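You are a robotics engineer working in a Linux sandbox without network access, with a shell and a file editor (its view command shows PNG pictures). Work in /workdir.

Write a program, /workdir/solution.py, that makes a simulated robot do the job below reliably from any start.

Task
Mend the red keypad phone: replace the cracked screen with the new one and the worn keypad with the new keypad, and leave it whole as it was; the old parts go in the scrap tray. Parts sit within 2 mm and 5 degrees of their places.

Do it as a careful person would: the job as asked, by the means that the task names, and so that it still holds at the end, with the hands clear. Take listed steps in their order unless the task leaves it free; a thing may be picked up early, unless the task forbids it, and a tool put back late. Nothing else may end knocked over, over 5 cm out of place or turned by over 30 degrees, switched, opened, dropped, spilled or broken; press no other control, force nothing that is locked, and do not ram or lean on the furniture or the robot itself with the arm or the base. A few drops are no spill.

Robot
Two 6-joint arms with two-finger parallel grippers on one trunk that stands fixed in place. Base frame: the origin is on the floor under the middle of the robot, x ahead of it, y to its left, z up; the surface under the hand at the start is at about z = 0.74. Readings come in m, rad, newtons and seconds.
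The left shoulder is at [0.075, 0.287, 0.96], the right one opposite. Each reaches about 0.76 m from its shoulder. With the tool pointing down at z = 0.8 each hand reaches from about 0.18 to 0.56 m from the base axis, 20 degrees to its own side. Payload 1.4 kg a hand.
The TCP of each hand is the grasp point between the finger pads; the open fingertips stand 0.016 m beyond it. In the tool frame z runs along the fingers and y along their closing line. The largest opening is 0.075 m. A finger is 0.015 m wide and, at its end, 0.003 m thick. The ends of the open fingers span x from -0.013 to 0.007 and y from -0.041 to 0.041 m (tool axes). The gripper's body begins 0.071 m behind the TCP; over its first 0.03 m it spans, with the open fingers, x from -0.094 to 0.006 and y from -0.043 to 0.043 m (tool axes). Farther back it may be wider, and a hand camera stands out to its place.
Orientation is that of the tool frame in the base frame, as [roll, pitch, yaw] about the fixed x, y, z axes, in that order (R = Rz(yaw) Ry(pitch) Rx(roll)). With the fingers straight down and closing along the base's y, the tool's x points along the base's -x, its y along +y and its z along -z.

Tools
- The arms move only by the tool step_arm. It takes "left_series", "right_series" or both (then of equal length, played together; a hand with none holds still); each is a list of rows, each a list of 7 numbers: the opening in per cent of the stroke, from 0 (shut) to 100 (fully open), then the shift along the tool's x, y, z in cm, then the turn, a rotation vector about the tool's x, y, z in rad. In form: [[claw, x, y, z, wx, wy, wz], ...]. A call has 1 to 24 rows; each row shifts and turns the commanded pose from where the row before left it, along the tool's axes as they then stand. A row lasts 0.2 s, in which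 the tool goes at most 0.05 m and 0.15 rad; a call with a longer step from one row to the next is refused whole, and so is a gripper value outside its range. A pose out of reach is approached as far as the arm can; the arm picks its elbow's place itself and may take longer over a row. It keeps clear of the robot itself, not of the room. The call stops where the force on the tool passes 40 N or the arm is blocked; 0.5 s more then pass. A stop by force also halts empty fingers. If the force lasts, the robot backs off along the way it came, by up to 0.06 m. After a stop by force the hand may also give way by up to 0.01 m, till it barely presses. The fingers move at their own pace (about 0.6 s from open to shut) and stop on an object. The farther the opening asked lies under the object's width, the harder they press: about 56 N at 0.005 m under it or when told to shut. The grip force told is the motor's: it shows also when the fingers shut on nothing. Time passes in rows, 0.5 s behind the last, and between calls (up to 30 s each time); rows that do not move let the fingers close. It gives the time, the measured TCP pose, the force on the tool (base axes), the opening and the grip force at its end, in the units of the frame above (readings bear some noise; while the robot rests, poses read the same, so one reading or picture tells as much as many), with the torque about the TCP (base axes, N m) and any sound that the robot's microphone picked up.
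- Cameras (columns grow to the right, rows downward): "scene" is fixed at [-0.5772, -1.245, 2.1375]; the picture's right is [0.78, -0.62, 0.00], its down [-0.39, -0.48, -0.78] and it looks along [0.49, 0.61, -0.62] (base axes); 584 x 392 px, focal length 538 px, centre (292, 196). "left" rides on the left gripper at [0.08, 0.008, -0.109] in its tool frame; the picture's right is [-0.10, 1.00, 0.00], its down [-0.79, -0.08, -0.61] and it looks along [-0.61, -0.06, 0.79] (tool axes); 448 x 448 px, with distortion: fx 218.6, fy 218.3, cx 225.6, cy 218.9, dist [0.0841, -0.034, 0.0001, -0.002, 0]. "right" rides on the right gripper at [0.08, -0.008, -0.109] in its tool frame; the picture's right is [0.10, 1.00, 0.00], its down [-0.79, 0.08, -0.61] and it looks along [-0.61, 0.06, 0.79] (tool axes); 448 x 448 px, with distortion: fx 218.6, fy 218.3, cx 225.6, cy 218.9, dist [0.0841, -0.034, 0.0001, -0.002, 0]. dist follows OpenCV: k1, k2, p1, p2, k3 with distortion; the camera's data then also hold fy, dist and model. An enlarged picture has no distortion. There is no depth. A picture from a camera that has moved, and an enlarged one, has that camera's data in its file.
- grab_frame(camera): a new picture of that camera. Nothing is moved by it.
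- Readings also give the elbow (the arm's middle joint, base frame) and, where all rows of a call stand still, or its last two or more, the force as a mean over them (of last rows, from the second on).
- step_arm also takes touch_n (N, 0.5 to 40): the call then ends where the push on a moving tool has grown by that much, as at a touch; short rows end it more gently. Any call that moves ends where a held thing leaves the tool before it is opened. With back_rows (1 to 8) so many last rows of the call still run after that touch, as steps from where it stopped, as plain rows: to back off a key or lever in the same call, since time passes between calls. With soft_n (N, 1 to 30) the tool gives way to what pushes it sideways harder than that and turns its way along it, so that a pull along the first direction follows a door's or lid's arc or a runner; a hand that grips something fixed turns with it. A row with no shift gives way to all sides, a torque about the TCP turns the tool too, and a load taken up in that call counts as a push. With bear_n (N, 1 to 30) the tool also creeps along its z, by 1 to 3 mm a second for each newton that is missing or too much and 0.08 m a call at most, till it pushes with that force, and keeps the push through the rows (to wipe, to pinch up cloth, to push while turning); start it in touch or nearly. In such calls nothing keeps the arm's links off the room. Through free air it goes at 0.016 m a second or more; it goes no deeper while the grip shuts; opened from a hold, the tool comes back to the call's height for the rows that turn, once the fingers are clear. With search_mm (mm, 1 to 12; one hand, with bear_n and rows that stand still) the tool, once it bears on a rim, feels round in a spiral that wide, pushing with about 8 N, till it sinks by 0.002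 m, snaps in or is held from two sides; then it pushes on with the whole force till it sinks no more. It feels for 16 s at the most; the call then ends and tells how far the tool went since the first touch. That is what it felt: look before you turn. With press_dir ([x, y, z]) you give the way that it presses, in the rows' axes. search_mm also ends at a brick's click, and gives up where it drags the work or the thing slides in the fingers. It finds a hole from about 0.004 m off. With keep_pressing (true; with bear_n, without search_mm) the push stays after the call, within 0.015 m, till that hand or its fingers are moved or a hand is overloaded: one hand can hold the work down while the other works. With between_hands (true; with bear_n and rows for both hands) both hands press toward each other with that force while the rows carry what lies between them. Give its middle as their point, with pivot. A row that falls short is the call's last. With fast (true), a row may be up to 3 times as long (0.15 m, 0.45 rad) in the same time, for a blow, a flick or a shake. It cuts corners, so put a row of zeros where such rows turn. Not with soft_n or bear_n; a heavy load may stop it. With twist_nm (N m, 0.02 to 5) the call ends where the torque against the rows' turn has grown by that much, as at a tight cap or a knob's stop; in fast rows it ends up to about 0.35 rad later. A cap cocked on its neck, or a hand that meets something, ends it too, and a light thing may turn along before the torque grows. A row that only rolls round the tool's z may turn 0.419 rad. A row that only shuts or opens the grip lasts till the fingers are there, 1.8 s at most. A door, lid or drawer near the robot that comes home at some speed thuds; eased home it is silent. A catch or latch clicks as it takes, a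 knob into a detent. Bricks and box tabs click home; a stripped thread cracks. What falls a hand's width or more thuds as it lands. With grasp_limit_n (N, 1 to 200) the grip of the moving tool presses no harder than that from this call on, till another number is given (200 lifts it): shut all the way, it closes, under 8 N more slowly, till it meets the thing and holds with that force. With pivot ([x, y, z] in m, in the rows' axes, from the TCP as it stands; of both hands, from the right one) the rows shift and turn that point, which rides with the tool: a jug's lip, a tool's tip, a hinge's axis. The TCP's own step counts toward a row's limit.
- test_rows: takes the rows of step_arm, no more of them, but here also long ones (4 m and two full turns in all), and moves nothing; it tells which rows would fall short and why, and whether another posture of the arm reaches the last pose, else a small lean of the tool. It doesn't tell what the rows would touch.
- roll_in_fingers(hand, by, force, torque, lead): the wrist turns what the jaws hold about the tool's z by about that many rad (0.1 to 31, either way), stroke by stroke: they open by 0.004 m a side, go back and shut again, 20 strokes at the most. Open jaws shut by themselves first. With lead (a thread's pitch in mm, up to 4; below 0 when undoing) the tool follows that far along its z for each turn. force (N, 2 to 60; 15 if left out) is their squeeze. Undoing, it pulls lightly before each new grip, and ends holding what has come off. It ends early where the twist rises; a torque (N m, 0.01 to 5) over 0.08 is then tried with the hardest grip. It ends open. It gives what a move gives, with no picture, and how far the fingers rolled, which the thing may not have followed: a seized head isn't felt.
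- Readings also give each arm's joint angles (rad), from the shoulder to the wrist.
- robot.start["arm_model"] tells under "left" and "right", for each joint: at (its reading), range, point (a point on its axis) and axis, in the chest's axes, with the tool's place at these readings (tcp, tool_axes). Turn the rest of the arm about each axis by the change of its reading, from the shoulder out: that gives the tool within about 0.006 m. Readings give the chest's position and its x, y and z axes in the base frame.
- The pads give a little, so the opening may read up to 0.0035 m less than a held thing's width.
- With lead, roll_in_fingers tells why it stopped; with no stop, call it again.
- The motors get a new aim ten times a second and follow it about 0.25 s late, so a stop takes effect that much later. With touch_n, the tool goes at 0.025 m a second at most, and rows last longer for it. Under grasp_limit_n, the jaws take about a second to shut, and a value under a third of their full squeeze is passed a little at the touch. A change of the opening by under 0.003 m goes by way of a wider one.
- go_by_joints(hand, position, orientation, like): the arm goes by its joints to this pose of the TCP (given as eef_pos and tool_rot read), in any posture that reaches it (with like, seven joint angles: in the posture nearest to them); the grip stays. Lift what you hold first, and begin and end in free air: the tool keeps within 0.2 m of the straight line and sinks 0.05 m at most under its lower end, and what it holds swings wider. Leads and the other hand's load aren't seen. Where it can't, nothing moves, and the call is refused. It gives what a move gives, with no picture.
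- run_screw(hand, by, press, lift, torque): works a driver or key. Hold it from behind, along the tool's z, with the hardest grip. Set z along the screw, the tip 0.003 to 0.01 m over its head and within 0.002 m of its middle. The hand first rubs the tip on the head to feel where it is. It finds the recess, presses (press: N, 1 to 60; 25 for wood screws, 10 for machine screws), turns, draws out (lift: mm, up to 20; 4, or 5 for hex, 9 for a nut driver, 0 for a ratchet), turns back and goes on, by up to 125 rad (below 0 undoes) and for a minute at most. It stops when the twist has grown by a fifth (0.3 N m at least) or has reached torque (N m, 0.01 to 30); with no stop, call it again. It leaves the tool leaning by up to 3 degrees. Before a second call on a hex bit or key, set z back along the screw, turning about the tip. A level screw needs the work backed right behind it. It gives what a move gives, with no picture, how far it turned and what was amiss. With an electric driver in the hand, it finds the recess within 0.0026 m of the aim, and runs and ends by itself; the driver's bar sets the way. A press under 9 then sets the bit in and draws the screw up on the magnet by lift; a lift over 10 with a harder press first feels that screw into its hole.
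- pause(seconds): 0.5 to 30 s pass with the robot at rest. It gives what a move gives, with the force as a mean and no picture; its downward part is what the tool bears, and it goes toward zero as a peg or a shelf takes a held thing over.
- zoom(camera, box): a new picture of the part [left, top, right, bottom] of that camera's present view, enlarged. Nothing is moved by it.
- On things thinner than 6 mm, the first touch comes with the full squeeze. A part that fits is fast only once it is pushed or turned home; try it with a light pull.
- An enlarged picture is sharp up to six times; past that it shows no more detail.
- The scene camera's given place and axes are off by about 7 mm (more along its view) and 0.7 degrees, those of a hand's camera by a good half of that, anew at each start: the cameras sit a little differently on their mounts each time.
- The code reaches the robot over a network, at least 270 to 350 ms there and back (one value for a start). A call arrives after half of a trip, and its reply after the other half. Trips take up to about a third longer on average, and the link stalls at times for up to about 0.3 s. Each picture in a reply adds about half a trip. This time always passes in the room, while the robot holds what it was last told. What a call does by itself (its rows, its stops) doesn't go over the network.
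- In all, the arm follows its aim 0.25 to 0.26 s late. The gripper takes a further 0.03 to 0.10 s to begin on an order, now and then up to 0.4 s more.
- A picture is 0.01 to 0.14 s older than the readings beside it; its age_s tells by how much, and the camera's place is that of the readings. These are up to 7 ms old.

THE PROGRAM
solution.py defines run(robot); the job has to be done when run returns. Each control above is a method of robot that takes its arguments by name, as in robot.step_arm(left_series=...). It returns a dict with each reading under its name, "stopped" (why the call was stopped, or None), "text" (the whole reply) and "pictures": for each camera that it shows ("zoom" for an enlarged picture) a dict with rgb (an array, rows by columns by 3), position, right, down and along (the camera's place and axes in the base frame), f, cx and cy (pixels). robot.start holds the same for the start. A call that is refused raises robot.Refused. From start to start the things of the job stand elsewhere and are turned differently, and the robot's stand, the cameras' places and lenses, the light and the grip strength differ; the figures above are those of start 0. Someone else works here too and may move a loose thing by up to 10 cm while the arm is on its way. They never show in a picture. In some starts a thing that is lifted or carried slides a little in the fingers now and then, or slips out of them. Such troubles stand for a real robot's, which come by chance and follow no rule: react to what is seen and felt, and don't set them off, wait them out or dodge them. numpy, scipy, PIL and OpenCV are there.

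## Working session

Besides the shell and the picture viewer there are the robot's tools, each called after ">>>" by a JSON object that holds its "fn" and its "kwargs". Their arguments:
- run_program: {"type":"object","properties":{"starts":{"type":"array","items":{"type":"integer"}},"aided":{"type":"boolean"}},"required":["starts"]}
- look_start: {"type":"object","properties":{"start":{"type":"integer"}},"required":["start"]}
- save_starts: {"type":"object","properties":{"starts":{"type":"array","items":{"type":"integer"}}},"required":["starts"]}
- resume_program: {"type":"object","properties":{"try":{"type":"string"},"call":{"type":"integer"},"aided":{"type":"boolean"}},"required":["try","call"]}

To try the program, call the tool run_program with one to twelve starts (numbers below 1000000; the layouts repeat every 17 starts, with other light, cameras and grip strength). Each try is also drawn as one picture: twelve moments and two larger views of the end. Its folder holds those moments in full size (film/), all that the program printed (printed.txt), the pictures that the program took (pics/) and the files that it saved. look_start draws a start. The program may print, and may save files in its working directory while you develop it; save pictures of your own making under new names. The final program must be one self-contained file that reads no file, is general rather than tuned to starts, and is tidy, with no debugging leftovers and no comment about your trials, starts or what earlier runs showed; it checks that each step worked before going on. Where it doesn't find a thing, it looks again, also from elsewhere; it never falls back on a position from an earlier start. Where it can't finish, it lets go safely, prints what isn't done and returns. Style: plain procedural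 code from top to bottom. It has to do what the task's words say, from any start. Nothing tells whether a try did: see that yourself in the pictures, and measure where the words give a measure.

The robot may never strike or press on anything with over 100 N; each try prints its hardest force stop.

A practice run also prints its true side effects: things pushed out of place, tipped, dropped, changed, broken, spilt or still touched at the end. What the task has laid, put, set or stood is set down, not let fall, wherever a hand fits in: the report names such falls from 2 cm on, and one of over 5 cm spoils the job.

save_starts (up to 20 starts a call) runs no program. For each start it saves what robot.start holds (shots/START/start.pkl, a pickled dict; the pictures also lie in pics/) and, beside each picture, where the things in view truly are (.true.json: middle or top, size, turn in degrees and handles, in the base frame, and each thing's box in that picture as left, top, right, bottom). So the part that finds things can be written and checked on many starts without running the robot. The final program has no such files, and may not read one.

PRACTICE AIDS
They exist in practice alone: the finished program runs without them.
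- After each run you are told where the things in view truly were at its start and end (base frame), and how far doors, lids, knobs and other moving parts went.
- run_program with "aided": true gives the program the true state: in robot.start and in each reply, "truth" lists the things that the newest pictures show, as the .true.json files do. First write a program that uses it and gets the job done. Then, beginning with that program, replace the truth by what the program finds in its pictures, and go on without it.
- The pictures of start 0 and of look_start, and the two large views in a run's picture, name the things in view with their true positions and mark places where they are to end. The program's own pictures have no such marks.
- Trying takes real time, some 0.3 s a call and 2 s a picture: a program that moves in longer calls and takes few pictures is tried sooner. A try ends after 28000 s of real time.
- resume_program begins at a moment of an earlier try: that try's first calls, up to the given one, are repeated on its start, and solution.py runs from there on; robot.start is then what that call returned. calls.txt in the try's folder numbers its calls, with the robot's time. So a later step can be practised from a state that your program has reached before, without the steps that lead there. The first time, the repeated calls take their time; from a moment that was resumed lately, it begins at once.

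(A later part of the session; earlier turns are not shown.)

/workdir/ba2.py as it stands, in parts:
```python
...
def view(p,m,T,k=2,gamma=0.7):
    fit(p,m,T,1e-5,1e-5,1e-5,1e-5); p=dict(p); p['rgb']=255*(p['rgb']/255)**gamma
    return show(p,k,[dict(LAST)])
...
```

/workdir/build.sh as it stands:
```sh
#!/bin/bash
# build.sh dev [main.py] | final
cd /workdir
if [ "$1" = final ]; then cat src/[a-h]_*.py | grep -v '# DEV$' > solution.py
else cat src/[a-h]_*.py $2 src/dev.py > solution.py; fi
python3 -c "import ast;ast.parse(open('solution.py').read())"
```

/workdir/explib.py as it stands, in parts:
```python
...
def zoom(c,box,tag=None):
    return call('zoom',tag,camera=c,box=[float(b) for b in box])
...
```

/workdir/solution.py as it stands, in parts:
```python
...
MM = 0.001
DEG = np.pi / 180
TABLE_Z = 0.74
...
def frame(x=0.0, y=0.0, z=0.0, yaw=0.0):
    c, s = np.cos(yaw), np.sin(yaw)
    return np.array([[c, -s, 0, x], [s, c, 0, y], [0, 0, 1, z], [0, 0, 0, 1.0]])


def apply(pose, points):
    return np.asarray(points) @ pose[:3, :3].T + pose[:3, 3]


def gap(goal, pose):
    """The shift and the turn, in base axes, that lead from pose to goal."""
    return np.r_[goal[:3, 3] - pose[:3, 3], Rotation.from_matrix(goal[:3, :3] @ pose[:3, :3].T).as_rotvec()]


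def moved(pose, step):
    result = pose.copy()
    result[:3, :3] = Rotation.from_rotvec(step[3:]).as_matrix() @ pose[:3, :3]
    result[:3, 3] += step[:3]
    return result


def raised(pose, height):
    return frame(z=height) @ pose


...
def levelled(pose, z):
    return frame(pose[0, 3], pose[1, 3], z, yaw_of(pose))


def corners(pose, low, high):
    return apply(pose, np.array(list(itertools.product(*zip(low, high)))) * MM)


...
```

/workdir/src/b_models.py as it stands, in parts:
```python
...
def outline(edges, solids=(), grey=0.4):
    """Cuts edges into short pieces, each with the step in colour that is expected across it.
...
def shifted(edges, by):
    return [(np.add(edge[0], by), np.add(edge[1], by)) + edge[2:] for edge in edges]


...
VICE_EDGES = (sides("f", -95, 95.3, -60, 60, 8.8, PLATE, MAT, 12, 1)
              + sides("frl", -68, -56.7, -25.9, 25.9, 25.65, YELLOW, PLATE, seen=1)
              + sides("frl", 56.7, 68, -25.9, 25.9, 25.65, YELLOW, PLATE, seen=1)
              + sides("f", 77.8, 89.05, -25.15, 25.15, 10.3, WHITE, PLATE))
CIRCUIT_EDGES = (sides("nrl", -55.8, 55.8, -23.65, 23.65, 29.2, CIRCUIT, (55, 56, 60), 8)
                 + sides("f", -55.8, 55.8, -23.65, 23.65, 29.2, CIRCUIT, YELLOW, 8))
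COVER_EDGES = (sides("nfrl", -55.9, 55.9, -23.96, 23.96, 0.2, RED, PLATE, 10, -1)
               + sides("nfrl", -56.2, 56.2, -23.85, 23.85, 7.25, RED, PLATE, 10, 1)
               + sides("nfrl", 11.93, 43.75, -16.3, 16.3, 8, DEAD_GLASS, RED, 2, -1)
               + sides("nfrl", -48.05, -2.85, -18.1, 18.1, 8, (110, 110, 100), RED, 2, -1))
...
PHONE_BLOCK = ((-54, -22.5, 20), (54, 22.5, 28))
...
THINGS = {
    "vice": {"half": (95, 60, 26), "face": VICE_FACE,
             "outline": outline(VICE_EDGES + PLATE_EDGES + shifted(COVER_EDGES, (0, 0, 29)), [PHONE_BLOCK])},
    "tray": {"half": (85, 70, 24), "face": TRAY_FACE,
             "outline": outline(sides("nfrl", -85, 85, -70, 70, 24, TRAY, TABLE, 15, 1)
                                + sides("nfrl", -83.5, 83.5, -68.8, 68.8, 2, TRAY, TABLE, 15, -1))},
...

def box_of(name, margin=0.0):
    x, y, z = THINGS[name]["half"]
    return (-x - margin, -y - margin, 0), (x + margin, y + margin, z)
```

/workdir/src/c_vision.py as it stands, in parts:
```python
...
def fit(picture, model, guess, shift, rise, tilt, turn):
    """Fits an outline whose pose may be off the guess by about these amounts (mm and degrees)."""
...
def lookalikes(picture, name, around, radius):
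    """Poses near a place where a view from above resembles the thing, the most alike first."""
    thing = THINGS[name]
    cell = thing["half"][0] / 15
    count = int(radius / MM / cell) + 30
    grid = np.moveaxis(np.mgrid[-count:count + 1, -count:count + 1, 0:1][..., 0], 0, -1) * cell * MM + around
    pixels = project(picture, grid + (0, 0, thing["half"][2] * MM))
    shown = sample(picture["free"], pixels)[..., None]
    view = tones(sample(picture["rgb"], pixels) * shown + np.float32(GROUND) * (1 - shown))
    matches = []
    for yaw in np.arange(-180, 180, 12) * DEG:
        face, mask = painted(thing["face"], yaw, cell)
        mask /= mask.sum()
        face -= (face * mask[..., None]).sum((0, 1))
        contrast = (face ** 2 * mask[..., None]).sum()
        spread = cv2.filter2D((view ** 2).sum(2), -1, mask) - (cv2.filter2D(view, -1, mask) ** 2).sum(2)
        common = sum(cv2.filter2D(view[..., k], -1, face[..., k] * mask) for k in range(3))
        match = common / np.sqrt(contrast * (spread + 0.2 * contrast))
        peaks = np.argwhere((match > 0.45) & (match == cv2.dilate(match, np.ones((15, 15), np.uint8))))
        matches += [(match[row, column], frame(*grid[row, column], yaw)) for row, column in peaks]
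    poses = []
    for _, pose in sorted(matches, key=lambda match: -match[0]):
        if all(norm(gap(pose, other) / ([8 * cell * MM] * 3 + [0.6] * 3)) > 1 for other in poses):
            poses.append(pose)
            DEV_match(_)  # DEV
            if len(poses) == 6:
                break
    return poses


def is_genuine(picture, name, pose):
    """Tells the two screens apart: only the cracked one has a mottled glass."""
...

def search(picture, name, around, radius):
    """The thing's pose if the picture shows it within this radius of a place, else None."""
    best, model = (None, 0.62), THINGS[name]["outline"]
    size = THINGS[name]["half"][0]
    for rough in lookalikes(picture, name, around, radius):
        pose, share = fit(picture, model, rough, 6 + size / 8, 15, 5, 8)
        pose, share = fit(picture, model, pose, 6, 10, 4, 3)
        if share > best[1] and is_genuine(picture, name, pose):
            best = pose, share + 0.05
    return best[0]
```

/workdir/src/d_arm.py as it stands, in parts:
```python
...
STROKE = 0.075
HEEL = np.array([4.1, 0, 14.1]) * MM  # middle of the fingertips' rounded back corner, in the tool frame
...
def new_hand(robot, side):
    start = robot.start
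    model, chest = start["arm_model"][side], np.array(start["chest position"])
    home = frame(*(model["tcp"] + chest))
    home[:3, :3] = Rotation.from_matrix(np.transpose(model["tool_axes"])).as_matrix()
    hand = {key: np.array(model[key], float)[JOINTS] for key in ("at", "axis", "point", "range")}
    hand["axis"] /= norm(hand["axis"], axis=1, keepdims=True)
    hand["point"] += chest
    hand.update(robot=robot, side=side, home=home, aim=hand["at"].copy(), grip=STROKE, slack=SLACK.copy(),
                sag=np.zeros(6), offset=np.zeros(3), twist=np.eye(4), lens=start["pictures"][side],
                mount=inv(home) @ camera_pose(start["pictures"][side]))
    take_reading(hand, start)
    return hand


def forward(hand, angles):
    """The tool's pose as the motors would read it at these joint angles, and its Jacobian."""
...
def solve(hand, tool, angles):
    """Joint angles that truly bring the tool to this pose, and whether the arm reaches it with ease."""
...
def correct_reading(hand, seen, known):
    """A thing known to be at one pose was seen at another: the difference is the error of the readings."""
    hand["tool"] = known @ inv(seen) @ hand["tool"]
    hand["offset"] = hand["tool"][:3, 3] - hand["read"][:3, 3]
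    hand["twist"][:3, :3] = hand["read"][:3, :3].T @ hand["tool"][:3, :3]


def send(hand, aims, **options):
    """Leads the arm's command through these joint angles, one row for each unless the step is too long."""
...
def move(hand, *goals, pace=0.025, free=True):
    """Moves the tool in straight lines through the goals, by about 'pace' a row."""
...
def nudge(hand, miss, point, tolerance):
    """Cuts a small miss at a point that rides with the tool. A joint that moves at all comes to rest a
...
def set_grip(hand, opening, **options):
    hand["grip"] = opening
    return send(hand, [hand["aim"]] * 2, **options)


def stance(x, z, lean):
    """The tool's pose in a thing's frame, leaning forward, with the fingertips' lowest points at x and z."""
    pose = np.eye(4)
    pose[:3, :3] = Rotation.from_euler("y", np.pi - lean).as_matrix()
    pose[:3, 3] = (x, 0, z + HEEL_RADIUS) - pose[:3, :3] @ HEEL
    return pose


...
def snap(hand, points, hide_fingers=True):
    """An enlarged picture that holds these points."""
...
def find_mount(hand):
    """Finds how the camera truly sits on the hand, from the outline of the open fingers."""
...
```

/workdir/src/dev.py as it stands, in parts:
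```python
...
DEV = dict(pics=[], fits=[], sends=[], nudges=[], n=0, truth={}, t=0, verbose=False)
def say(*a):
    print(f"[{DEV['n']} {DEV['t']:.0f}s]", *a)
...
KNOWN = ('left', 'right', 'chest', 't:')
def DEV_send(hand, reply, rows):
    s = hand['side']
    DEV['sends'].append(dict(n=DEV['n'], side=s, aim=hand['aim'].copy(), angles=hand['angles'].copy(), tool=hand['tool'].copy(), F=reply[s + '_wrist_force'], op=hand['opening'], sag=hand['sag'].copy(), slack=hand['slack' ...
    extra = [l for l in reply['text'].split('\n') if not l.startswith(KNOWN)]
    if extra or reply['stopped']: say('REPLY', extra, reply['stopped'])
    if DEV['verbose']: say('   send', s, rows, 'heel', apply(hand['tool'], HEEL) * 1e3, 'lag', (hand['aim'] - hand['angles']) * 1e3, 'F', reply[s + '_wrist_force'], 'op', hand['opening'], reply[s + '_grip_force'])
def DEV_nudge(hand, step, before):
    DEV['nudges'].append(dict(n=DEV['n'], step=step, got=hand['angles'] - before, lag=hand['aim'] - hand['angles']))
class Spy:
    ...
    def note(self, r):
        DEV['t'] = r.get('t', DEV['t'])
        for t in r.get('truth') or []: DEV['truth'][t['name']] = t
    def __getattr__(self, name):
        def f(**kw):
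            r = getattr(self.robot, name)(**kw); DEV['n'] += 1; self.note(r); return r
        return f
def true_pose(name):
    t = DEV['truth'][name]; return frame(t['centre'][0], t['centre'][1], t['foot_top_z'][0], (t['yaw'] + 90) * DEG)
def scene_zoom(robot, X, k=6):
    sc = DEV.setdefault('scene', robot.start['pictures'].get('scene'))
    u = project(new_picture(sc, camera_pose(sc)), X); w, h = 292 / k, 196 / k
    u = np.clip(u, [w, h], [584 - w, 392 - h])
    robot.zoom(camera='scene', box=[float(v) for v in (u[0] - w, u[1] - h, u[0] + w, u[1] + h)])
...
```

```bash
cd /workdir; python3 - <<'E'
s=open('src/c_vision.py').read()
i=s.index('def search(')
s=s[:i]+'''def search(picture, name, around, radius):
    """The thing's pose if the picture shows it within this radius of a place, else None."""
    model, size = THINGS[name]["outline"], THINGS[name]["half"][0]
    for rough in lookalikes(picture, name, around, radius):
        pose, share = fit(picture, model, rough, 6 + size / 8, 15, 5, 8)
        pose, share = fit(picture, model, pose, 6, 10, 4, 3)
        if share > 0.6 and abs(pose[2, 3] - around[2]) < 0.035 and is_genuine(picture, name, pose):
            return pose
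    return None


'''
s=s.replace("match > 0.45","match > 0.55")
open('src/c_vision.py','w').write(s)
s=open('src/b_models.py').read()
s=s.replace('''

def box_of''','''SHUT_PHONE = outline(VICE_EDGES + shifted(COVER_EDGES, (0, 0, 29)), [PHONE_BLOCK])
OPEN_PHONE = outline(VICE_EDGES + CIRCUIT_EDGES, [PHONE_BLOCK])
BARE_VICE = outline(VICE_EDGES, [PHONE_BLOCK])
SEAT_Z = 29 * MM


def box_of''')+'\n\n'
open('src/b_models.py','w').write(s)
s=open('src/dev.py').read()
s=s.replace('''    extra = [l for l in reply['text'].split('\\n') if not l.startswith(KNOWN)]
    if extra or reply['stopped']: say('REPLY', extra, reply['stopped'])
''','').replace('''self.note(r); return r''','''self.note(r)
            extra = [l for l in r['text'].split('\\n') if not l.startswith(KNOWN) and (name != 'zoom' or 'heard' in l)]
            if extra or r.get('stopped'): say('REPLY', name, extra, r.get('stopped'))
            return r''')
s=s.replace('''        for t in r.get('truth') or []: DEV['truth'][t['name']] = t''','''        for t in r.get('truth') or []: DEV['truth'][t['name']] = t''')
open('src/dev.py','w').write(s)
E
cat > src/e_find.py <<'E'
# ---------------------------------------------------------------- finding things

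def reaches(hand, tool):
    return solve(hand, tool, hand["at"])[1]


def side_sign(hand):
    return 1 if hand["side"] == "left" else -1


def travel(hand, goal, clearance):
    """Up, across and down to the goal, with the fingertips at least this high over the table on the way."""
    stops = [raised(tool, max(0, TABLE_Z + clearance - apply(tool, HEEL)[2])) for tool in (hand["tool"], goal)]
    stops = [stop for stop, end in zip(stops, (hand["tool"], goal)) if stop[2, 3] - end[2, 3] > 3 * MM]
    move(hand, *stops, goal, pace=0.02 if hand["held"] else 0.035)


def withdraw(hand):
    rest = frame(0.27, 0.33 * side_sign(hand), TABLE_Z) @ stance(0, 0.14, 10 * DEG)
    if norm(gap(rest, hand["tool"])[:3]) > 0.03:
        travel(hand, rest, 0.09)


def make_room(job, hand):
    for other in job["hands"]:
        if other is not hand:
            withdraw(other)


def viewpoint(hand, spot, height):
    """A pose of the tool from which its camera has this spot in clear view."""
    for lean in np.array([15, 5, 25, 35]) * DEG:
        tool = frame(spot[0], spot[1], TABLE_Z) @ stance(0.04 - height * np.tan(lean + 12 * DEG), height, lean)
        if reaches(hand, tool):
            return tool
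    return None


def look_around(hand, name, spot, radius):
    picture = snap(hand, corners(frame(*spot), (-radius / MM,) * 2 + (0,), (radius / MM,) * 2 + (0,)))
    pose = search(picture, name, spot, radius)
    say('look_around', name, hand['side'], spot * 1e3, radius, None if pose is None else gap(pose, frame(*spot)) * 1e3)  # DEV
    return pose


def find(job, name):
    """Looks for a thing from one viewpoint after another, nearest to where it was last seen first."""
    last = job["places"][name][:3, 3]
    spots = [np.array([x, y, last[2]]) for x in (0.33, 0.49) for y in np.linspace(-0.45, 0.45, 7)]
    for spot in [last] + sorted(spots, key=lambda spot: norm(spot - last)):
        for hand in sorted(job["hands"], key=lambda hand: -side_sign(hand) * spot[1]):
            tool = viewpoint(hand, spot, 0.14)
            if tool is not None and not hand["held"]:
                make_room(job, hand)
                hand["grip"] = STROKE
                travel(hand, tool, 0.09)
                pose = look_around(hand, name, spot, 0.13 + THINGS[name]["half"][0] * MM)
                if pose is not None:
                    job["places"][name] = pose
                    return
                break
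    raise RuntimeError("the %s is nowhere to be seen" % name)


def sight(job, hand, name):
    """A close look at a thing that should be about where it was last seen."""
    guess, thing = job["places"][name], THINGS[name]
    picture = snap(hand, corners(guess, *box_of(name, 14)))
    pose, share = fit(picture, thing["outline"], guess, 8, 6, 3, 5)
    pose, share = fit(picture, thing["outline"], pose, 3, 4, 3, 2)
    say('sight', name, round(share, 2), gap(pose, guess) * 1e3)  # DEV
    if share < 0.65 or not is_genuine(picture, name, pose):
        pose = look_around(hand, name, guess[:3, 3], 0.07 + thing["half"][0] * MM)
    if pose is None:
        job["lost"].add(name)
        raise RuntimeError("the %s is not where it was" % name)
    job["places"][name] = pose
    return pose


def seat_of(job, name):
    return job["places"]["vice"] @ frame(THINGS[name]["seat"] * MM, 0, SEAT_Z)


def see_held(hand, picture):
    """Finds how the held part now lies in the fingers; it may have slid or swung in them."""
    name = hand["held"]
    model, guess = THINGS[name]["outline"], hand["tool"] @ hand["load"]
    pose, share = fit(picture, model, guess, 3, 3, 5, 3)
    if share < 0.75:
        hinge = hand["tool"] @ frame(*HEEL)
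        swung = [moved(hinge, np.r_[0, 0, 0, hinge[:3, 1] * swing * DEG]) @ inv(hinge) @ guess
                 for swing in (0, -8, 8, -16, 16, -25, 25)]
        pose, share = max([(pose, share)] + [fit(picture, model, start, 10, 5, 6, 4) for start in swung],
                          key=lambda result: result[1])
    pose, share = fit(picture, model, pose, 2, 2, 4, 2)
    say('held', name, round(share, 2), gap(pose, guess) * 1e3)  # DEV
    if share < 0.5:
        raise RuntimeError("the %s cannot be made out in the fingers" % name)
    hand["load"] = inv(hand["tool"]) @ pose
    picture["solids"].append((pose, box_of(name, 1)))


def see_phone(job, hand):
    """Corrects the hand's readings by a look at the phone in its vice."""
    vice = job["places"]["vice"]
    points = corners(vice, (-70, -32, 20), (100, 32, 30))
    if hand["held"]:
        points = np.r_[points, corners(hand["tool"] @ hand["load"], *box_of(hand["held"], 4))]
    picture = snap(hand, points)
    if hand["held"]:
        see_held(hand, picture)
    model = SHUT_PHONE if "cover" in job["fitted"] else OPEN_PHONE
    if model is OPEN_PHONE:
        picture["solids"] += [(seat_of(job, name), box_of(name, 0.5)) for name in job["fitted"]]
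    seen, share = fit(picture, model, vice, 6, 4, 2, 2)
    if share < 0.7:
        seen, share = max([(seen, share)] + [fit(picture, model, raised(vice, rise * MM), 25, 8, 4, 6)
                                             for rise in (0, -8, 8)], key=lambda result: result[1])
    seen, share = fit(picture, model, seen, 3, 4, 2, 1)
    say('phone', round(share, 2), gap(seen, vice) * 1e3)  # DEV
    picture["solids"] = []
    if share < 0.5:
        raise RuntimeError("the phone cannot be made out")
    correct_reading(hand, seen, vice)
    return picture


def survey(job):
    """Settles where the cameras sit and where the phone stands."""
    for hand in job["hands"]:
        withdraw(hand)
        for shift in ((0, 0.05), (0.08, -0.03), (0.06, 0.05), None):
            if find_mount(hand):
                break
            if shift is None:
                raise RuntimeError("the %s camera does not make out its fingers" % hand["side"])
            move(hand, frame(shift[0], shift[1] * side_sign(hand)) @ hand["tool"])
    find(job, "vice")
    for count, hand in enumerate(sorted(job["hands"], key=lambda hand: abs(hand["tool"][1, 3]))):
        make_room(job, hand)
        vice = job["places"]["vice"]
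        travel(hand, viewpoint(hand, vice[:3, 3], 0.08), 0.08)
        seen = look_around(hand, "vice", np.r_[vice[:2, 3], TABLE_Z], 0.12)
        if seen is None:
            raise RuntimeError("the phone cannot be made out from near")
        if count == 0:
            level = levelled(seen, TABLE_Z)
            drift = gap(hand["tool"], level @ inv(seen) @ hand["tool"])
            job["places"]["vice"] = frame(*drift[:2]) @ level
        correct_reading(hand, seen, job["places"]["vice"])


E
cat > src/f_handle.py <<'E'
# ---------------------------------------------------------------- taking up and setting down

def grasp_of(name, lean):
    return stance(-3 * MM, THINGS[name]["hold"][1] * MM, lean)


def choose_hand(job, name, goal):
    """The hand and the most upright lean that serve both where the part lies and where it is to go."""
    places = (job["places"][name], goal)
    hands = sorted(job["hands"], key=lambda hand: -side_sign(hand) * sum(place[1, 3] for place in places))
    for lean in np.array([10, 15, 5, 20, 0, 25, 30, 35, 40]) * DEG:
        for hand in hands:
            if all(reaches(hand, spare @ place @ grasp_of(name, lean))
                   for place in places for spare in (frame(0.01, 0, 0.03), frame(-0.01, 0, 0))):
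                say('choose', name, hand['side'], lean / DEG)  # DEV
                return hand, lean
    raise RuntimeError("no hand can take the %s to its place" % name)


def check_hold(job, hand):
    name = hand["held"]
    job["places"][name] = hand["tool"] @ hand["load"]
    if abs(hand["opening"] / MM - THINGS[name]["hold"][0]) > 5:
        hand["held"] = None
        job["places"][name] = levelled(job["places"][name], TABLE_Z + 0.01)
        job["lost"].add(name)
        raise RuntimeError("the %s is not in the fingers" % name)


def pick_up(job, hand, name, lean):
    grasp, heel = grasp_of(name, lean), frame(*HEEL)
    tolerance = np.array([1.5 * MM, 1.5 * MM, 0.6 * MM, 1.2 * DEG, 3 * DEG, 2 * DEG])
    make_room(job, hand)
    hand["grip"] = (2 * THINGS[name]["half"][1] + 14) * MM
    travel(hand, raised(job["places"][name] @ grasp, 0.03), 0.06)
    if name in job["fitted"]:
        see_phone(job, hand)
    move(hand, raised(sight(job, hand, name) @ grasp, 0.014))
    move(hand, raised(sight(job, hand, name) @ grasp, 0.001), pace=0.01)
    for _ in range(10):
        miss = gap(sight(job, hand, name) @ grasp @ heel, hand["tool"] @ heel)
        say('   miss', miss * 1e3)  # DEV
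        if (abs(miss) < tolerance).all():
            break
        nudge(hand, miss, apply(hand["tool"], HEEL), tolerance)
    if (abs(miss) > 3 * tolerance).any():
        raise RuntimeError("the fingers do not get round the %s" % name)
    hand["load"] = inv(hand["tool"]) @ job["places"][name]
    set_grip(hand, 0, grasp_limit_n=30)
    scene_zoom(hand['robot'], job["places"][name][:3, 3])  # DEV
    hand["held"] = name
    check_hold(job, hand)
    move(hand, raised(hand["tool"], 0.016), pace=0.008)
    job["fitted"].discard(name)
    check_hold(job, hand)
    see_held(hand, snap(hand, corners(job["places"][name], *box_of(name, 12))))
    say('picked', name, hand['opening'])  # DEV


def carry(job, hand, pose, clearance):
    travel(hand, pose @ inv(hand["load"]), clearance + 4 * MM)
    check_hold(job, hand)


def let_go(job, hand):
    name = hand["held"]
    job["places"][name] = hand["tool"] @ hand["load"]
    hand["held"] = None
    set_grip(hand, (2 * THINGS[name]["half"][1] + 9) * MM)
    move(hand, raised(hand["tool"], 0.03), pace=0.015, free=False)


def set_down(job, hand, place):
    carry(job, hand, raised(place, 0.03), 0.036)
    move(hand, raised(place, -3 * MM) @ inv(hand["load"]), pace=0.01, free=False)
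    let_go(job, hand)


def park_cover(job):
    place = job["places"]["vice"] @ frame(-0.01, 0.103)
    hand, lean = choose_hand(job, "cover", place)
    pick_up(job, hand, "cover", lean)
    carry(job, hand, raised(place, 0.03), 0.044)
    see_phone(job, hand)
    set_down(job, hand, place)
    sight(job, hand, "cover")


def slot_of(job, name):
    tray = job["places"]["tray"]
    tray = tray @ frame(yaw=np.pi * (tray[0, 0] < 0))
    return tray @ frame(0.012 if name == "worn keypad" else -0.045, 0, 4 * MM)


def scrap(job, name):
    hand, lean = choose_hand(job, name, slot_of(job, name))
    pick_up(job, hand, name, lean)
    carry(job, hand, levelled(slot_of(job, "cracked screen"), TABLE_Z + 0.04), 0.04)
    sight(job, hand, "tray")
    set_down(job, hand, slot_of(job, name))
    sight(job, hand, name)


def steer(job, hand, goal, tolerance, tries):
    for _ in range(tries):
        see_phone(job, hand)
        part = hand["tool"] @ hand["load"]
        miss = gap(goal, part)
        say('   miss', miss * 1e3)  # DEV
        if (abs(miss) < tolerance).all():
            break
        nudge(hand, miss, part[:3, 3], tolerance)
        check_hold(job, hand)


E
cat > x2.py <<'E'
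def report(job, hand, name, what):
    see_phone(job, hand); scene_zoom(hand['robot'], seat_of(job, name)[:3, 3], 8)
    off = gap(hand['tool'] @ hand['load'], seat_of(job, name))
    say('>>>', what, 'off', off * 1e3); return off
def fit_in(job, name):
    seat = seat_of(job, name)
    hand, lean = choose_hand(job, name, seat)
    pick_up(job, hand, name, lean)
    DEV['tag'] = 'fit ' + name
    carry(job, hand, raised(seat, 0.016), 0.044); see_phone(job, hand)
    h = 0.0095 if name == 'cover' else 0.0032
    move(hand, raised(seat, h + 0.001) @ inv(hand['load']), pace=0.008)
    steer(job, hand, raised(seat, h), np.array([0.4 * MM, 0.4 * MM, 0.8 * MM, DEG, 1.5 * DEG, 0.6 * DEG]), 10)
    DEV['verbose'] = True
    report(job, hand, name, 'hover')
    move(hand, raised(hand['tool'], -h - 0.001), pace=0.004, free=False)
    report(job, hand, name, 'down')
    J = forward(hand, hand['angles'])[1]; KP = np.array([80, 80, 80, 10, 10, 10.]); a0 = hand['aim']
    for F in (3, 8) + ((15,) if name == 'cover' else ()):
        send(hand, [a0 + J[:3].T @ [0, 0, -F] / KP] * 3); report(job, hand, name, f'press {F}')
    a1 = a0 + J[:3].T @ [0, 0, -2] / KP
    for amp in (0.04, 0.07):
        send(hand, [a1 + amp * min(1, t / 2, (20 - t) / 4) * np.array([0, 0, 0, np.cos(t * .7), np.sin(t * .7), 0.5 * np.sin(t * 1.3)]) for t in range(21)])
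        report(job, hand, name, f'wiggle {amp}')
    send(hand, [a0])
    let_go(job, hand); DEV['verbose'] = False
    job['fitted'].add(name); pic = see_phone(job, hand)
    pose, q = fit(pic, THINGS[name]['outline'], seat, 4, 3, 4, 4); say('>>> final', name, q, gap(pose, seat) * 1e3, gap(true_pose(TN[name]), true_pose('phone vice')) * 1e3 if DEV['truth'] else '')
    scene_zoom(hand['robot'], seat[:3, 3], 8)
TN = {'cover': 'red front cover', 'new screen': 'new screen', 'new keypad': 'new keypad'}
def run(robot):
    job = {"hands": [new_hand(robot, "left"), new_hand(robot, "right")], "fitted": {"cover", "worn keypad", "cracked screen"}, "lost": set(),
           "places": {"vice": frame(0.42, -0.001, TABLE_Z)}}
    DEV['tag'] = 'survey'; survey(job); vice = job['places']['vice']
    for name in job['fitted']: job['places'][name] = seat_of(job, name)
    job['places'].update({'tray': frame(0.4, vice[1, 3] + 0.28, TABLE_Z), 'new screen': frame(0.43, vice[1, 3] - 0.22, TABLE_Z + 0.01), 'new keypad': frame(0.38, vice[1, 3] - 0.22, TABLE_Z + 0.01)})
    DEV['tag'] = 'cover'; park_cover(job)
    DEV['tag'] = 'tray'; find(job, 'tray')
    for name in ('worn keypad', 'cracked screen'): DEV['tag'] = name; scrap(job, name)
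    for name in ('new screen', 'new keypad', 'cover'):
        DEV['tag'] = name
        if name != 'cover': find(job, name)
        fit_in(job, name)
E
sed -i 's/sag=np.zeros(6), offset/held=None, load=np.eye(4), sag=np.zeros(6), offset/' src/d_arm.py; ./build.sh dev x2.py && python3 -m pyflakes solution.py; echo done
```

```text
done
python3.13: No module named pyflakes
```

>>> {"fn": "run_program", "kwargs": {"starts": [13,12], "aided": true}}

```text
start 13: the program ran to its end; ended at 43 s after 24 calls; force stops 0; side effects: mend body is still touched; mend cover is still touched; picture: runs/008_start13/film.png
truly, at the start (base frame, m): new screen middle [0.407, -0.269, 0.755], turned -80.0 degrees; new keypad middle [0.32, -0.284, 0.757], turned -80.0 degrees; keypad phone body middle [0.355, -0.04, 0.766], turned -90.0 degrees; red front cover middle [0.355, -0.04, 0.773], turned -90.0 degrees; cracked screen middle [0.38, -0.04, 0.772], turned -90.0 degrees; worn keypad middle [0.329, -0.04, 0.773], turned -90.0 degrees; mend scrap top [0.341, 0.273, 0.744], turned -107.0 degrees; phone vice middle [0.355, -0.04, 0.753], turned -90.0 degrees; scrap tray middle [0.341, 0.273, 0.752], turned -107.0 degrees; spares board middle [0.359, -0.277, 0.746], turned -80.0 degrees; leaflet middle [0.618, -0.063, 0.873], turned -95.0 degrees; green cloth middle [0.615, 0.288, 0.757], its own corners [[0.62, 0.396, 0.741], [0.656, 0.274, 0.748], [0.607, 0.235, 0.783], [0.536, 0.371, 0.741]], 35% lying open
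truly, at the end (base frame, m): new screen middle [0.407, -0.269, 0.755], turned -80.0 degrees; new keypad middle [0.32, -0.284, 0.757], turned -80.0 degrees; keypad phone body middle [0.338, 0.06, 0.766], turned -90.0 degrees; red front cover middle [0.338, 0.06, 0.774], turned -90.0 degrees; cracked screen middle [0.364, 0.06, 0.772], turned -90.0 degrees; worn keypad middle [0.313, 0.06, 0.774], turned -90.0 degrees; mend scrap top [0.341, 0.273, 0.744], turned -107.0 degrees; phone vice middle [0.355, -0.04, 0.753], turned -90.0 degrees; spares board middle [0.359, -0.277, 0.746], turned -80.0 degrees; scrap tray middle [0.341, 0.273, 0.752], turned -107.0 degrees; leaflet middle [0.618, -0.063, 0.873], turned -95.0 degrees; green cloth middle [0.615, 0.288, 0.757], its own corners [[0.62, 0.396, 0.741], [0.656, 0.274, 0.748], [0.607, 0.235, 0.783], [0.536, 0.371, 0.741]], 35% lying open; orange cloth middle [0.619, -0.371, 0.757], its own corners [[0.601, -0.398, 0.741], [0.632, -0.461, 0.741], [0.639, -0.432, 0.767], [0.612, -0.385, 0.8]], 16% lying open
st recent call last):
  File "solution.py", line 951, in run
    try: _run(Spy(robot))
         ~~~~^^^^^^^^^^^^
  File "solution.py", line 896, in run
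    DEV['tag'] = 'cover'; park_cover(job)
                          ~~~~~~~~~~^^^^^
  File "solution.py", line 828, in park_cover
    see_phone(job, hand)
    ~~~~~~~~~^^^^^^^^^^^
  File "solution.py", line 715, in see_phone
    raise RuntimeError("the phone cannot be made out")
RuntimeError: the phone cannot be made out

                                                                                                                                                                                                                                                                                                                                                                                                                                                                                                                                                                                                                                                                                                                                                                                                                                                                                                                                                                                                                                                                                                                                                                                                                                                                                                                                                                                                                                                                                                                                                                                                                                                                                                                                                                                                                                                                                                                                                                                                                                                                                
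[24 43s] real 49 cpu 5

start 12: the program ran to its end; ended at 51 s after 29 calls; force stops 0; side effects: mend cover is still touched; mend cover does not stay where it was left; picture: runs/008_start12/film.png
truly, at the start (base frame, m): new screen middle [0.438, -0.082, 0.755], turned -106.0 degrees; new keypad middle [0.354, -0.058, 0.757], turned -106.0 degrees; keypad phone body middle [0.455, 0.11, 0.766], turned -90.0 degrees; red front cover middle [0.455, 0.11, 0.773], turned -90.0 degrees; cracked screen middle [0.481, 0.11, 0.772], turned -90.0 degrees; worn keypad middle [0.43, 0.11, 0.773], turned -90.0 degrees; mend scrap top [0.458, 0.386, 0.744], turned -91.0 degrees; spares board middle [0.392, -0.069, 0.746], turned -106.0 degrees; phone vice middle [0.455, 0.11, 0.753], turned -90.0 degrees; scrap tray middle [0.458, 0.386, 0.752], turned -91.0 degrees; leaflet middle [0.691, 0.101, 0.873], turned -85.0 degrees
truly, at the end (base frame, m): new screen middle [0.438, -0.082, 0.755], turned -106.0 degrees; new keypad middle [0.354, -0.058, 0.757], turned -106.0 degrees; keypad phone body middle [0.455, 0.11, 0.766], turned -90.0 degrees; red front cover middle [0.446, 0.21, 0.778], turned -90.0 degrees; cracked screen middle [0.481, 0.11, 0.772], turned -90.0 degrees; worn keypad middle [0.43, 0.11, 0.773], turned -90.0 degrees; mend scrap top [0.458, 0.386, 0.744], turned -91.0 degrees; phone vice middle [0.455, 0.11, 0.753], turned -90.0 degrees; scrap tray middle [0.458, 0.386, 0.752], turned -91.0 degrees; leaflet middle [0.691, 0.101, 0.873], turned -85.0 degrees; spares board middle [0.392, -0.069, 0.746], turned -106.0 degrees; green cloth middle [0.715, 0.438, 0.757], its own corners [[0.72, 0.546, 0.741], [0.756,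 0.424, 0.748], [0.707, 0.385, 0.783], [0.636, 0.521, 0.741]], 35% lying open
st recent call last):
  File "solution.py", line 951, in run
    try: _run(Spy(robot))
         ~~~~^^^^^^^^^^^^
  File "solution.py", line 896, in run
    DEV['tag'] = 'cover'; park_cover(job)
                          ~~~~~~~~~~^^^^^
  File "solution.py", line 828, in park_cover
    see_phone(job, hand)
    ~~~~~~~~~^^^^^^^^^^^
  File "solution.py", line 715, in see_phone
    raise RuntimeError("the phone cannot be made out")
RuntimeError: the phone cannot be made out

                                                                                                                                                                                                                                                                                                                                                                                                                                                                                                                                                                                                                                                                                                                                                                                                                                                                                                                                                                                                                                                                                                                                                                                                                                                                                                                                                                                                                                                                                                                                                                                                                                                                                                                                                                                                                                                                                                                      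                                                                                                                                                          
[29 50s] real 59 cpu 6
```

```bash
cd /workdir; cat > pr <<'E'
#!/bin/bash
grep -v '^ *$' /workdir/runs/$1/printed.txt | cut -c1-220
E
chmod +x pr; ./pr 008_start13 | head -24; ./pr 008_start12 | head -28; python3 dv.py 008_start13 4 1 survey cover; ls runs/008_start13/pics/*.png | tail -4
```

```text
[6 11s] look_around vice right [420.  -1. 740.] 0.225 [-61.1 -25.6   7.1  47.3 -36.2  20.7]
[8 14s] look_around vice right [358.9 -26.6 740. ] 0.12 [ -1.2  -0.9   4.9  26.5 -49.6  13.6]
[11 24s] look_around vice left [353.1 -30.1 740. ] 0.12 [  3.9 -28.    5.3 -29.9 -58.    3.4]
[11 24s] choose cover left 10.0
[13 27s] phone 0.86 [-1.5 -1.8 -0.1 -8.3  3.8 -7.5]
[14 27s] sight cover 1.0 [-0.   0.1 -0.   4.3 -5.5  1.5]
[16 30s] sight cover 1.0 [-0.1 -0.7 -0.3 -1.  -1.  -0.5]
[18 32s] sight cover 0.99 [ 0.4  0.4  0.2  3.5 -2.1  1.9]
[18 32s]    miss [ 0.3 -0.4 -0.6  4.1  0.8 -1.5]
[21 38s] REPLY step_arm ['heard: pop'] None
[22 38s] held cover 0.77 [ 0.6  0.2  1.8 -4.3  1.7 -0.2]
[22 38s] picked cover 0.0472
[24 43s] held cover 0.68 [-0.1  0.1  0.2  0.6  0.8  1. ]
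[24 43s] phone 0.3 [  4.1   6.3  -1.4 -26.3  15.1 -14. ]
Traceback (most recent call last):
  File "solution.py", line 951, in run
    try: _run(Spy(robot))
         ~~~~^^^^^^^^^^^^
  File "solution.py", line 896, in run
    DEV['tag'] = 'cover'; park_cover(job)
                          ~~~~~~~~~~^^^^^
  File "solution.py", line 828, in park_cover
    see_phone(job, hand)
    ~~~~~~~~~^^^^^^^^^^^
[9 15s] look_around vice right [420.  -1. 740.] 0.225 [ 34.1  99.9  -5.6 -27.8  32.5  -7.2]
[11 19s] look_around vice right [454.1  98.9 740. ] 0.12 [  4.    2.5  -2.2 -22.   23.3 -10.5]
[14 29s] look_around vice left [460.4 103.6 740. ] 0.12 [ -4.9  -2.7   3.3 -18.7 -18.6  28.6]
[14 29s] choose cover left 10.0
[16 32s] phone 0.86 [  1.3   0.9  -2.5 -25.7  -4.1   0.2]
[17 32s] sight cover 1.0 [-0.2 -0.  -0.1  0.6 -1.8 -0.7]
[19 35s] sight cover 1.0 [ 0.3 -0.1  0.   1.7 -5.1  2. ]
[21 38s] sight cover 0.99 [-0.3 -1.7 -0.2  5.3 -1.8 -2.4]
[21 38s]    miss [ 0.  -0.7 -0.9  4.8  1.   2.6]
[23 40s] sight cover 0.99 [-0.1 -0.1  0.  -0.1 -0.3 -2. ]
[23 40s]    miss [ 0.7 -0.8  0.5  3.1 -2.3 -2.2]
[26 45s] REPLY step_arm ['heard: pop'] None
[27 45s] held cover 0.78 [-0.3  0.8  0.3 -0.7  2.8 -3.7]
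[27 45s] picked cover 0.0472
[29 50s] held cover 0.68 [ 0.  -0.1 -0.  -0.1  0.2  0.1]
[29 50s] phone 0.22 [ 0.   3.  -0.8 -6.8  2.5 -9.2]
Traceback (most recent call last):
  File "solution.py", line 951, in run
    try: _run(Spy(robot))
         ~~~~^^^^^^^^^^^^
  File "solution.py", line 896, in run
    DEV['tag'] = 'cover'; park_cover(job)
                          ~~~~~~~~~~^^^^^
  File "solution.py", line 828, in park_cover
    see_phone(job, hand)
    ~~~~~~~~~^^^^^^^^^^^
  File "solution.py", line 715, in see_phone
    raise RuntimeError("the phone cannot be made out")
runs/008_start13/pics/023_zoom.png
runs/008_start13/pics/025_zoom.png
runs/008_start13/pics/028_zoom.png
runs/008_start13/pics/030_zoom.png
```

View /workdir/o.png

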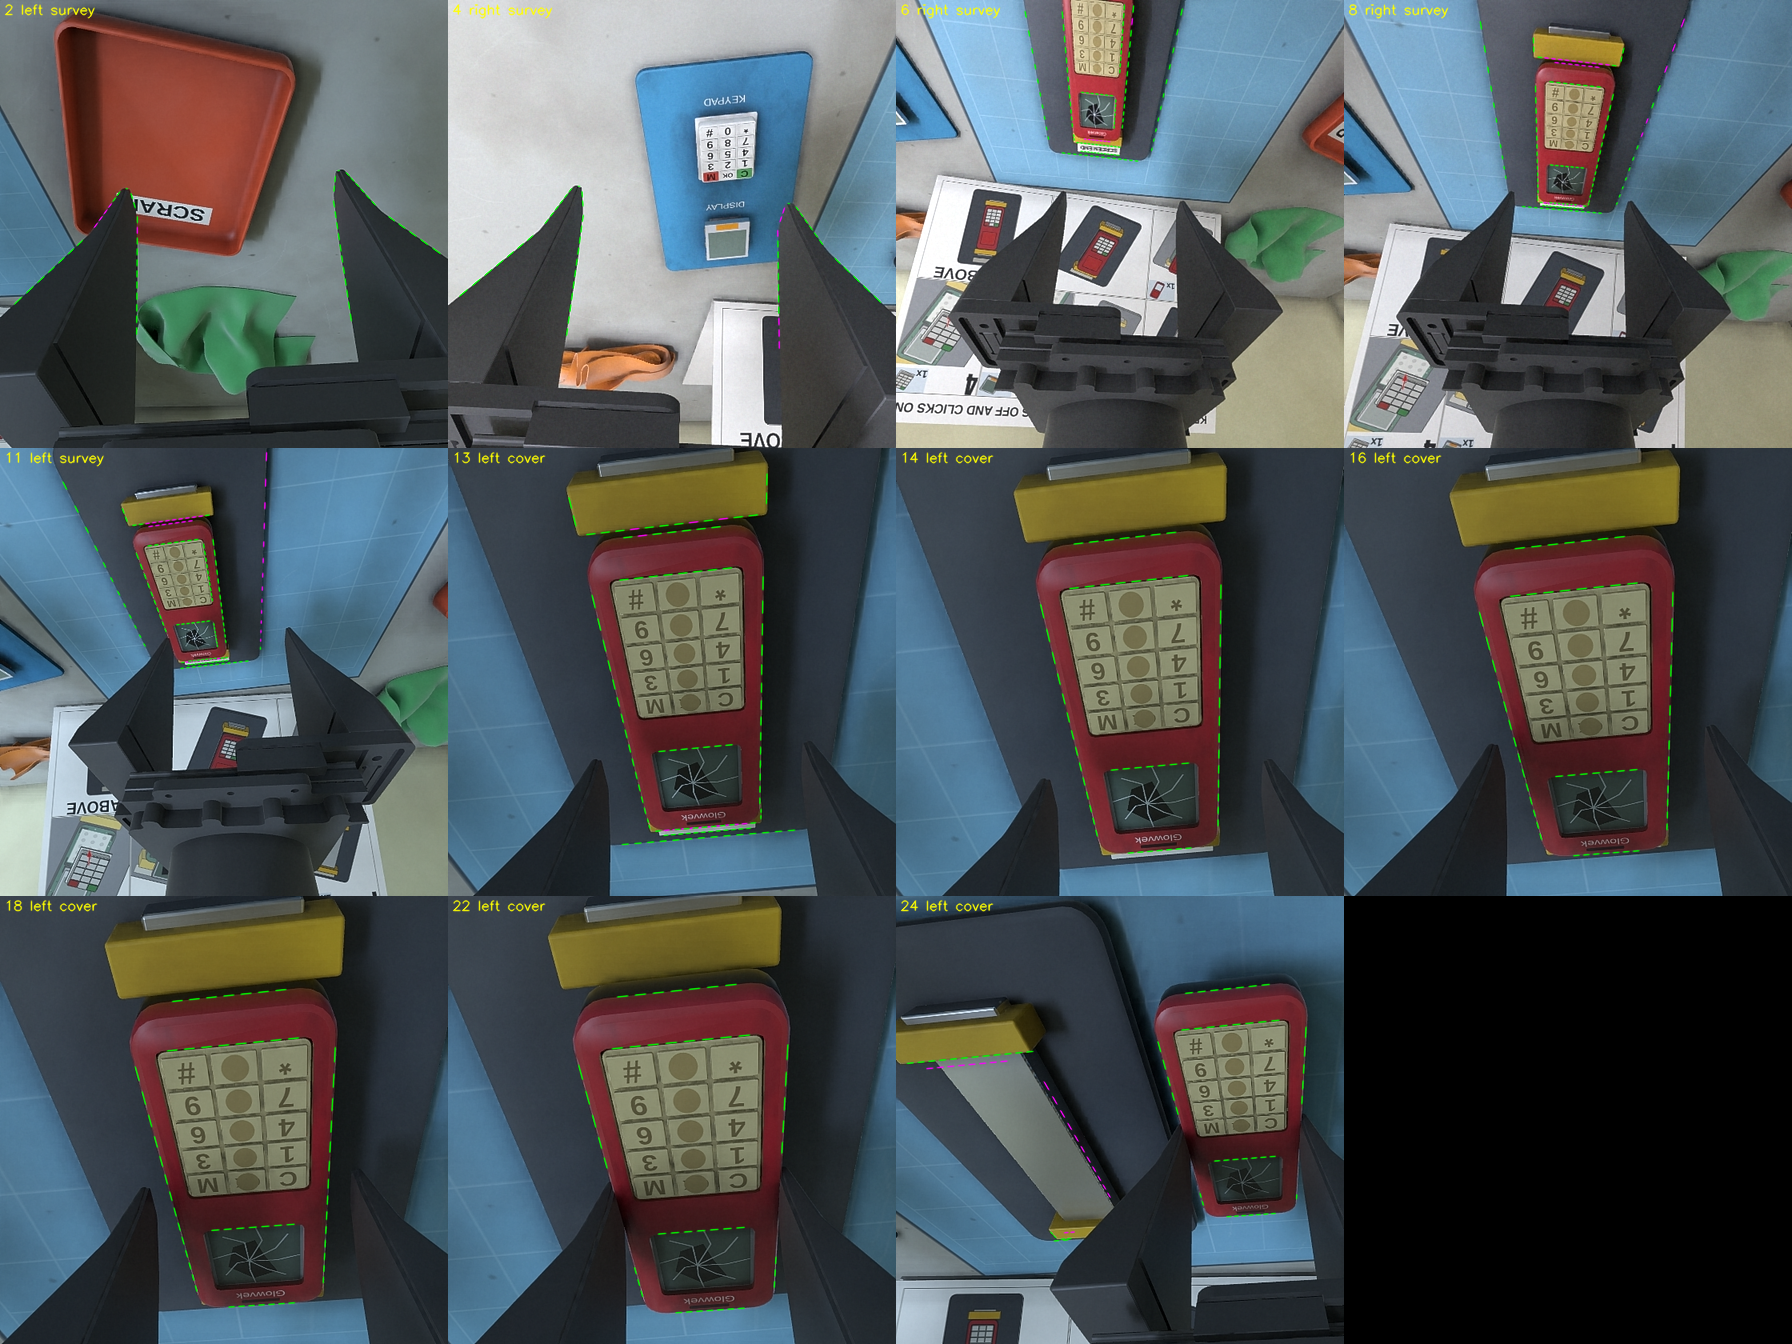

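```bash
cd /workdir; cat > crop.py <<'E'
import sys,cv2,numpy as np
out=[]
for f in sys.argv[2:]:
    i=cv2.imread('runs/'+f); h,w=i.shape[:2]; i=i[h//2-110:h//2+110,w//2-150:w//2+150]
    out.append(cv2.resize((255*(i/255)**0.5).astype(np.uint8),None,fx=3,fy=3,interpolation=cv2.INTER_CUBIC))
c=int(sys.argv[1]); out+= [out[0]*0]*(-len(out)%c)
cv2.imwrite('o.png',np.vstack([np.hstack(out[k:k+c]) for k in range(0,len(out),c)]))
E
python3 - <<'E'
import glob,cv2
for r in ('008_start13','008_start12','007_start12'):
    print(r,[f[-12:-9] for f in sorted(glob.glob(f'/workdir/runs/{r}/pics/*zoom.png')) if cv2.imread(f).shape[1]>500])
E
python3 crop.py 2 008_start13/pics/025_zoom.png 007_start13/pics/080_zoom.png 007_start13/pics/086_zoom.png 007_start13/pics/090_zoom.png
```

```text
008_start13 ['025']
008_start12 ['031']
007_start12 ['001', '087', '089', '092', '095', '097', '099']
```

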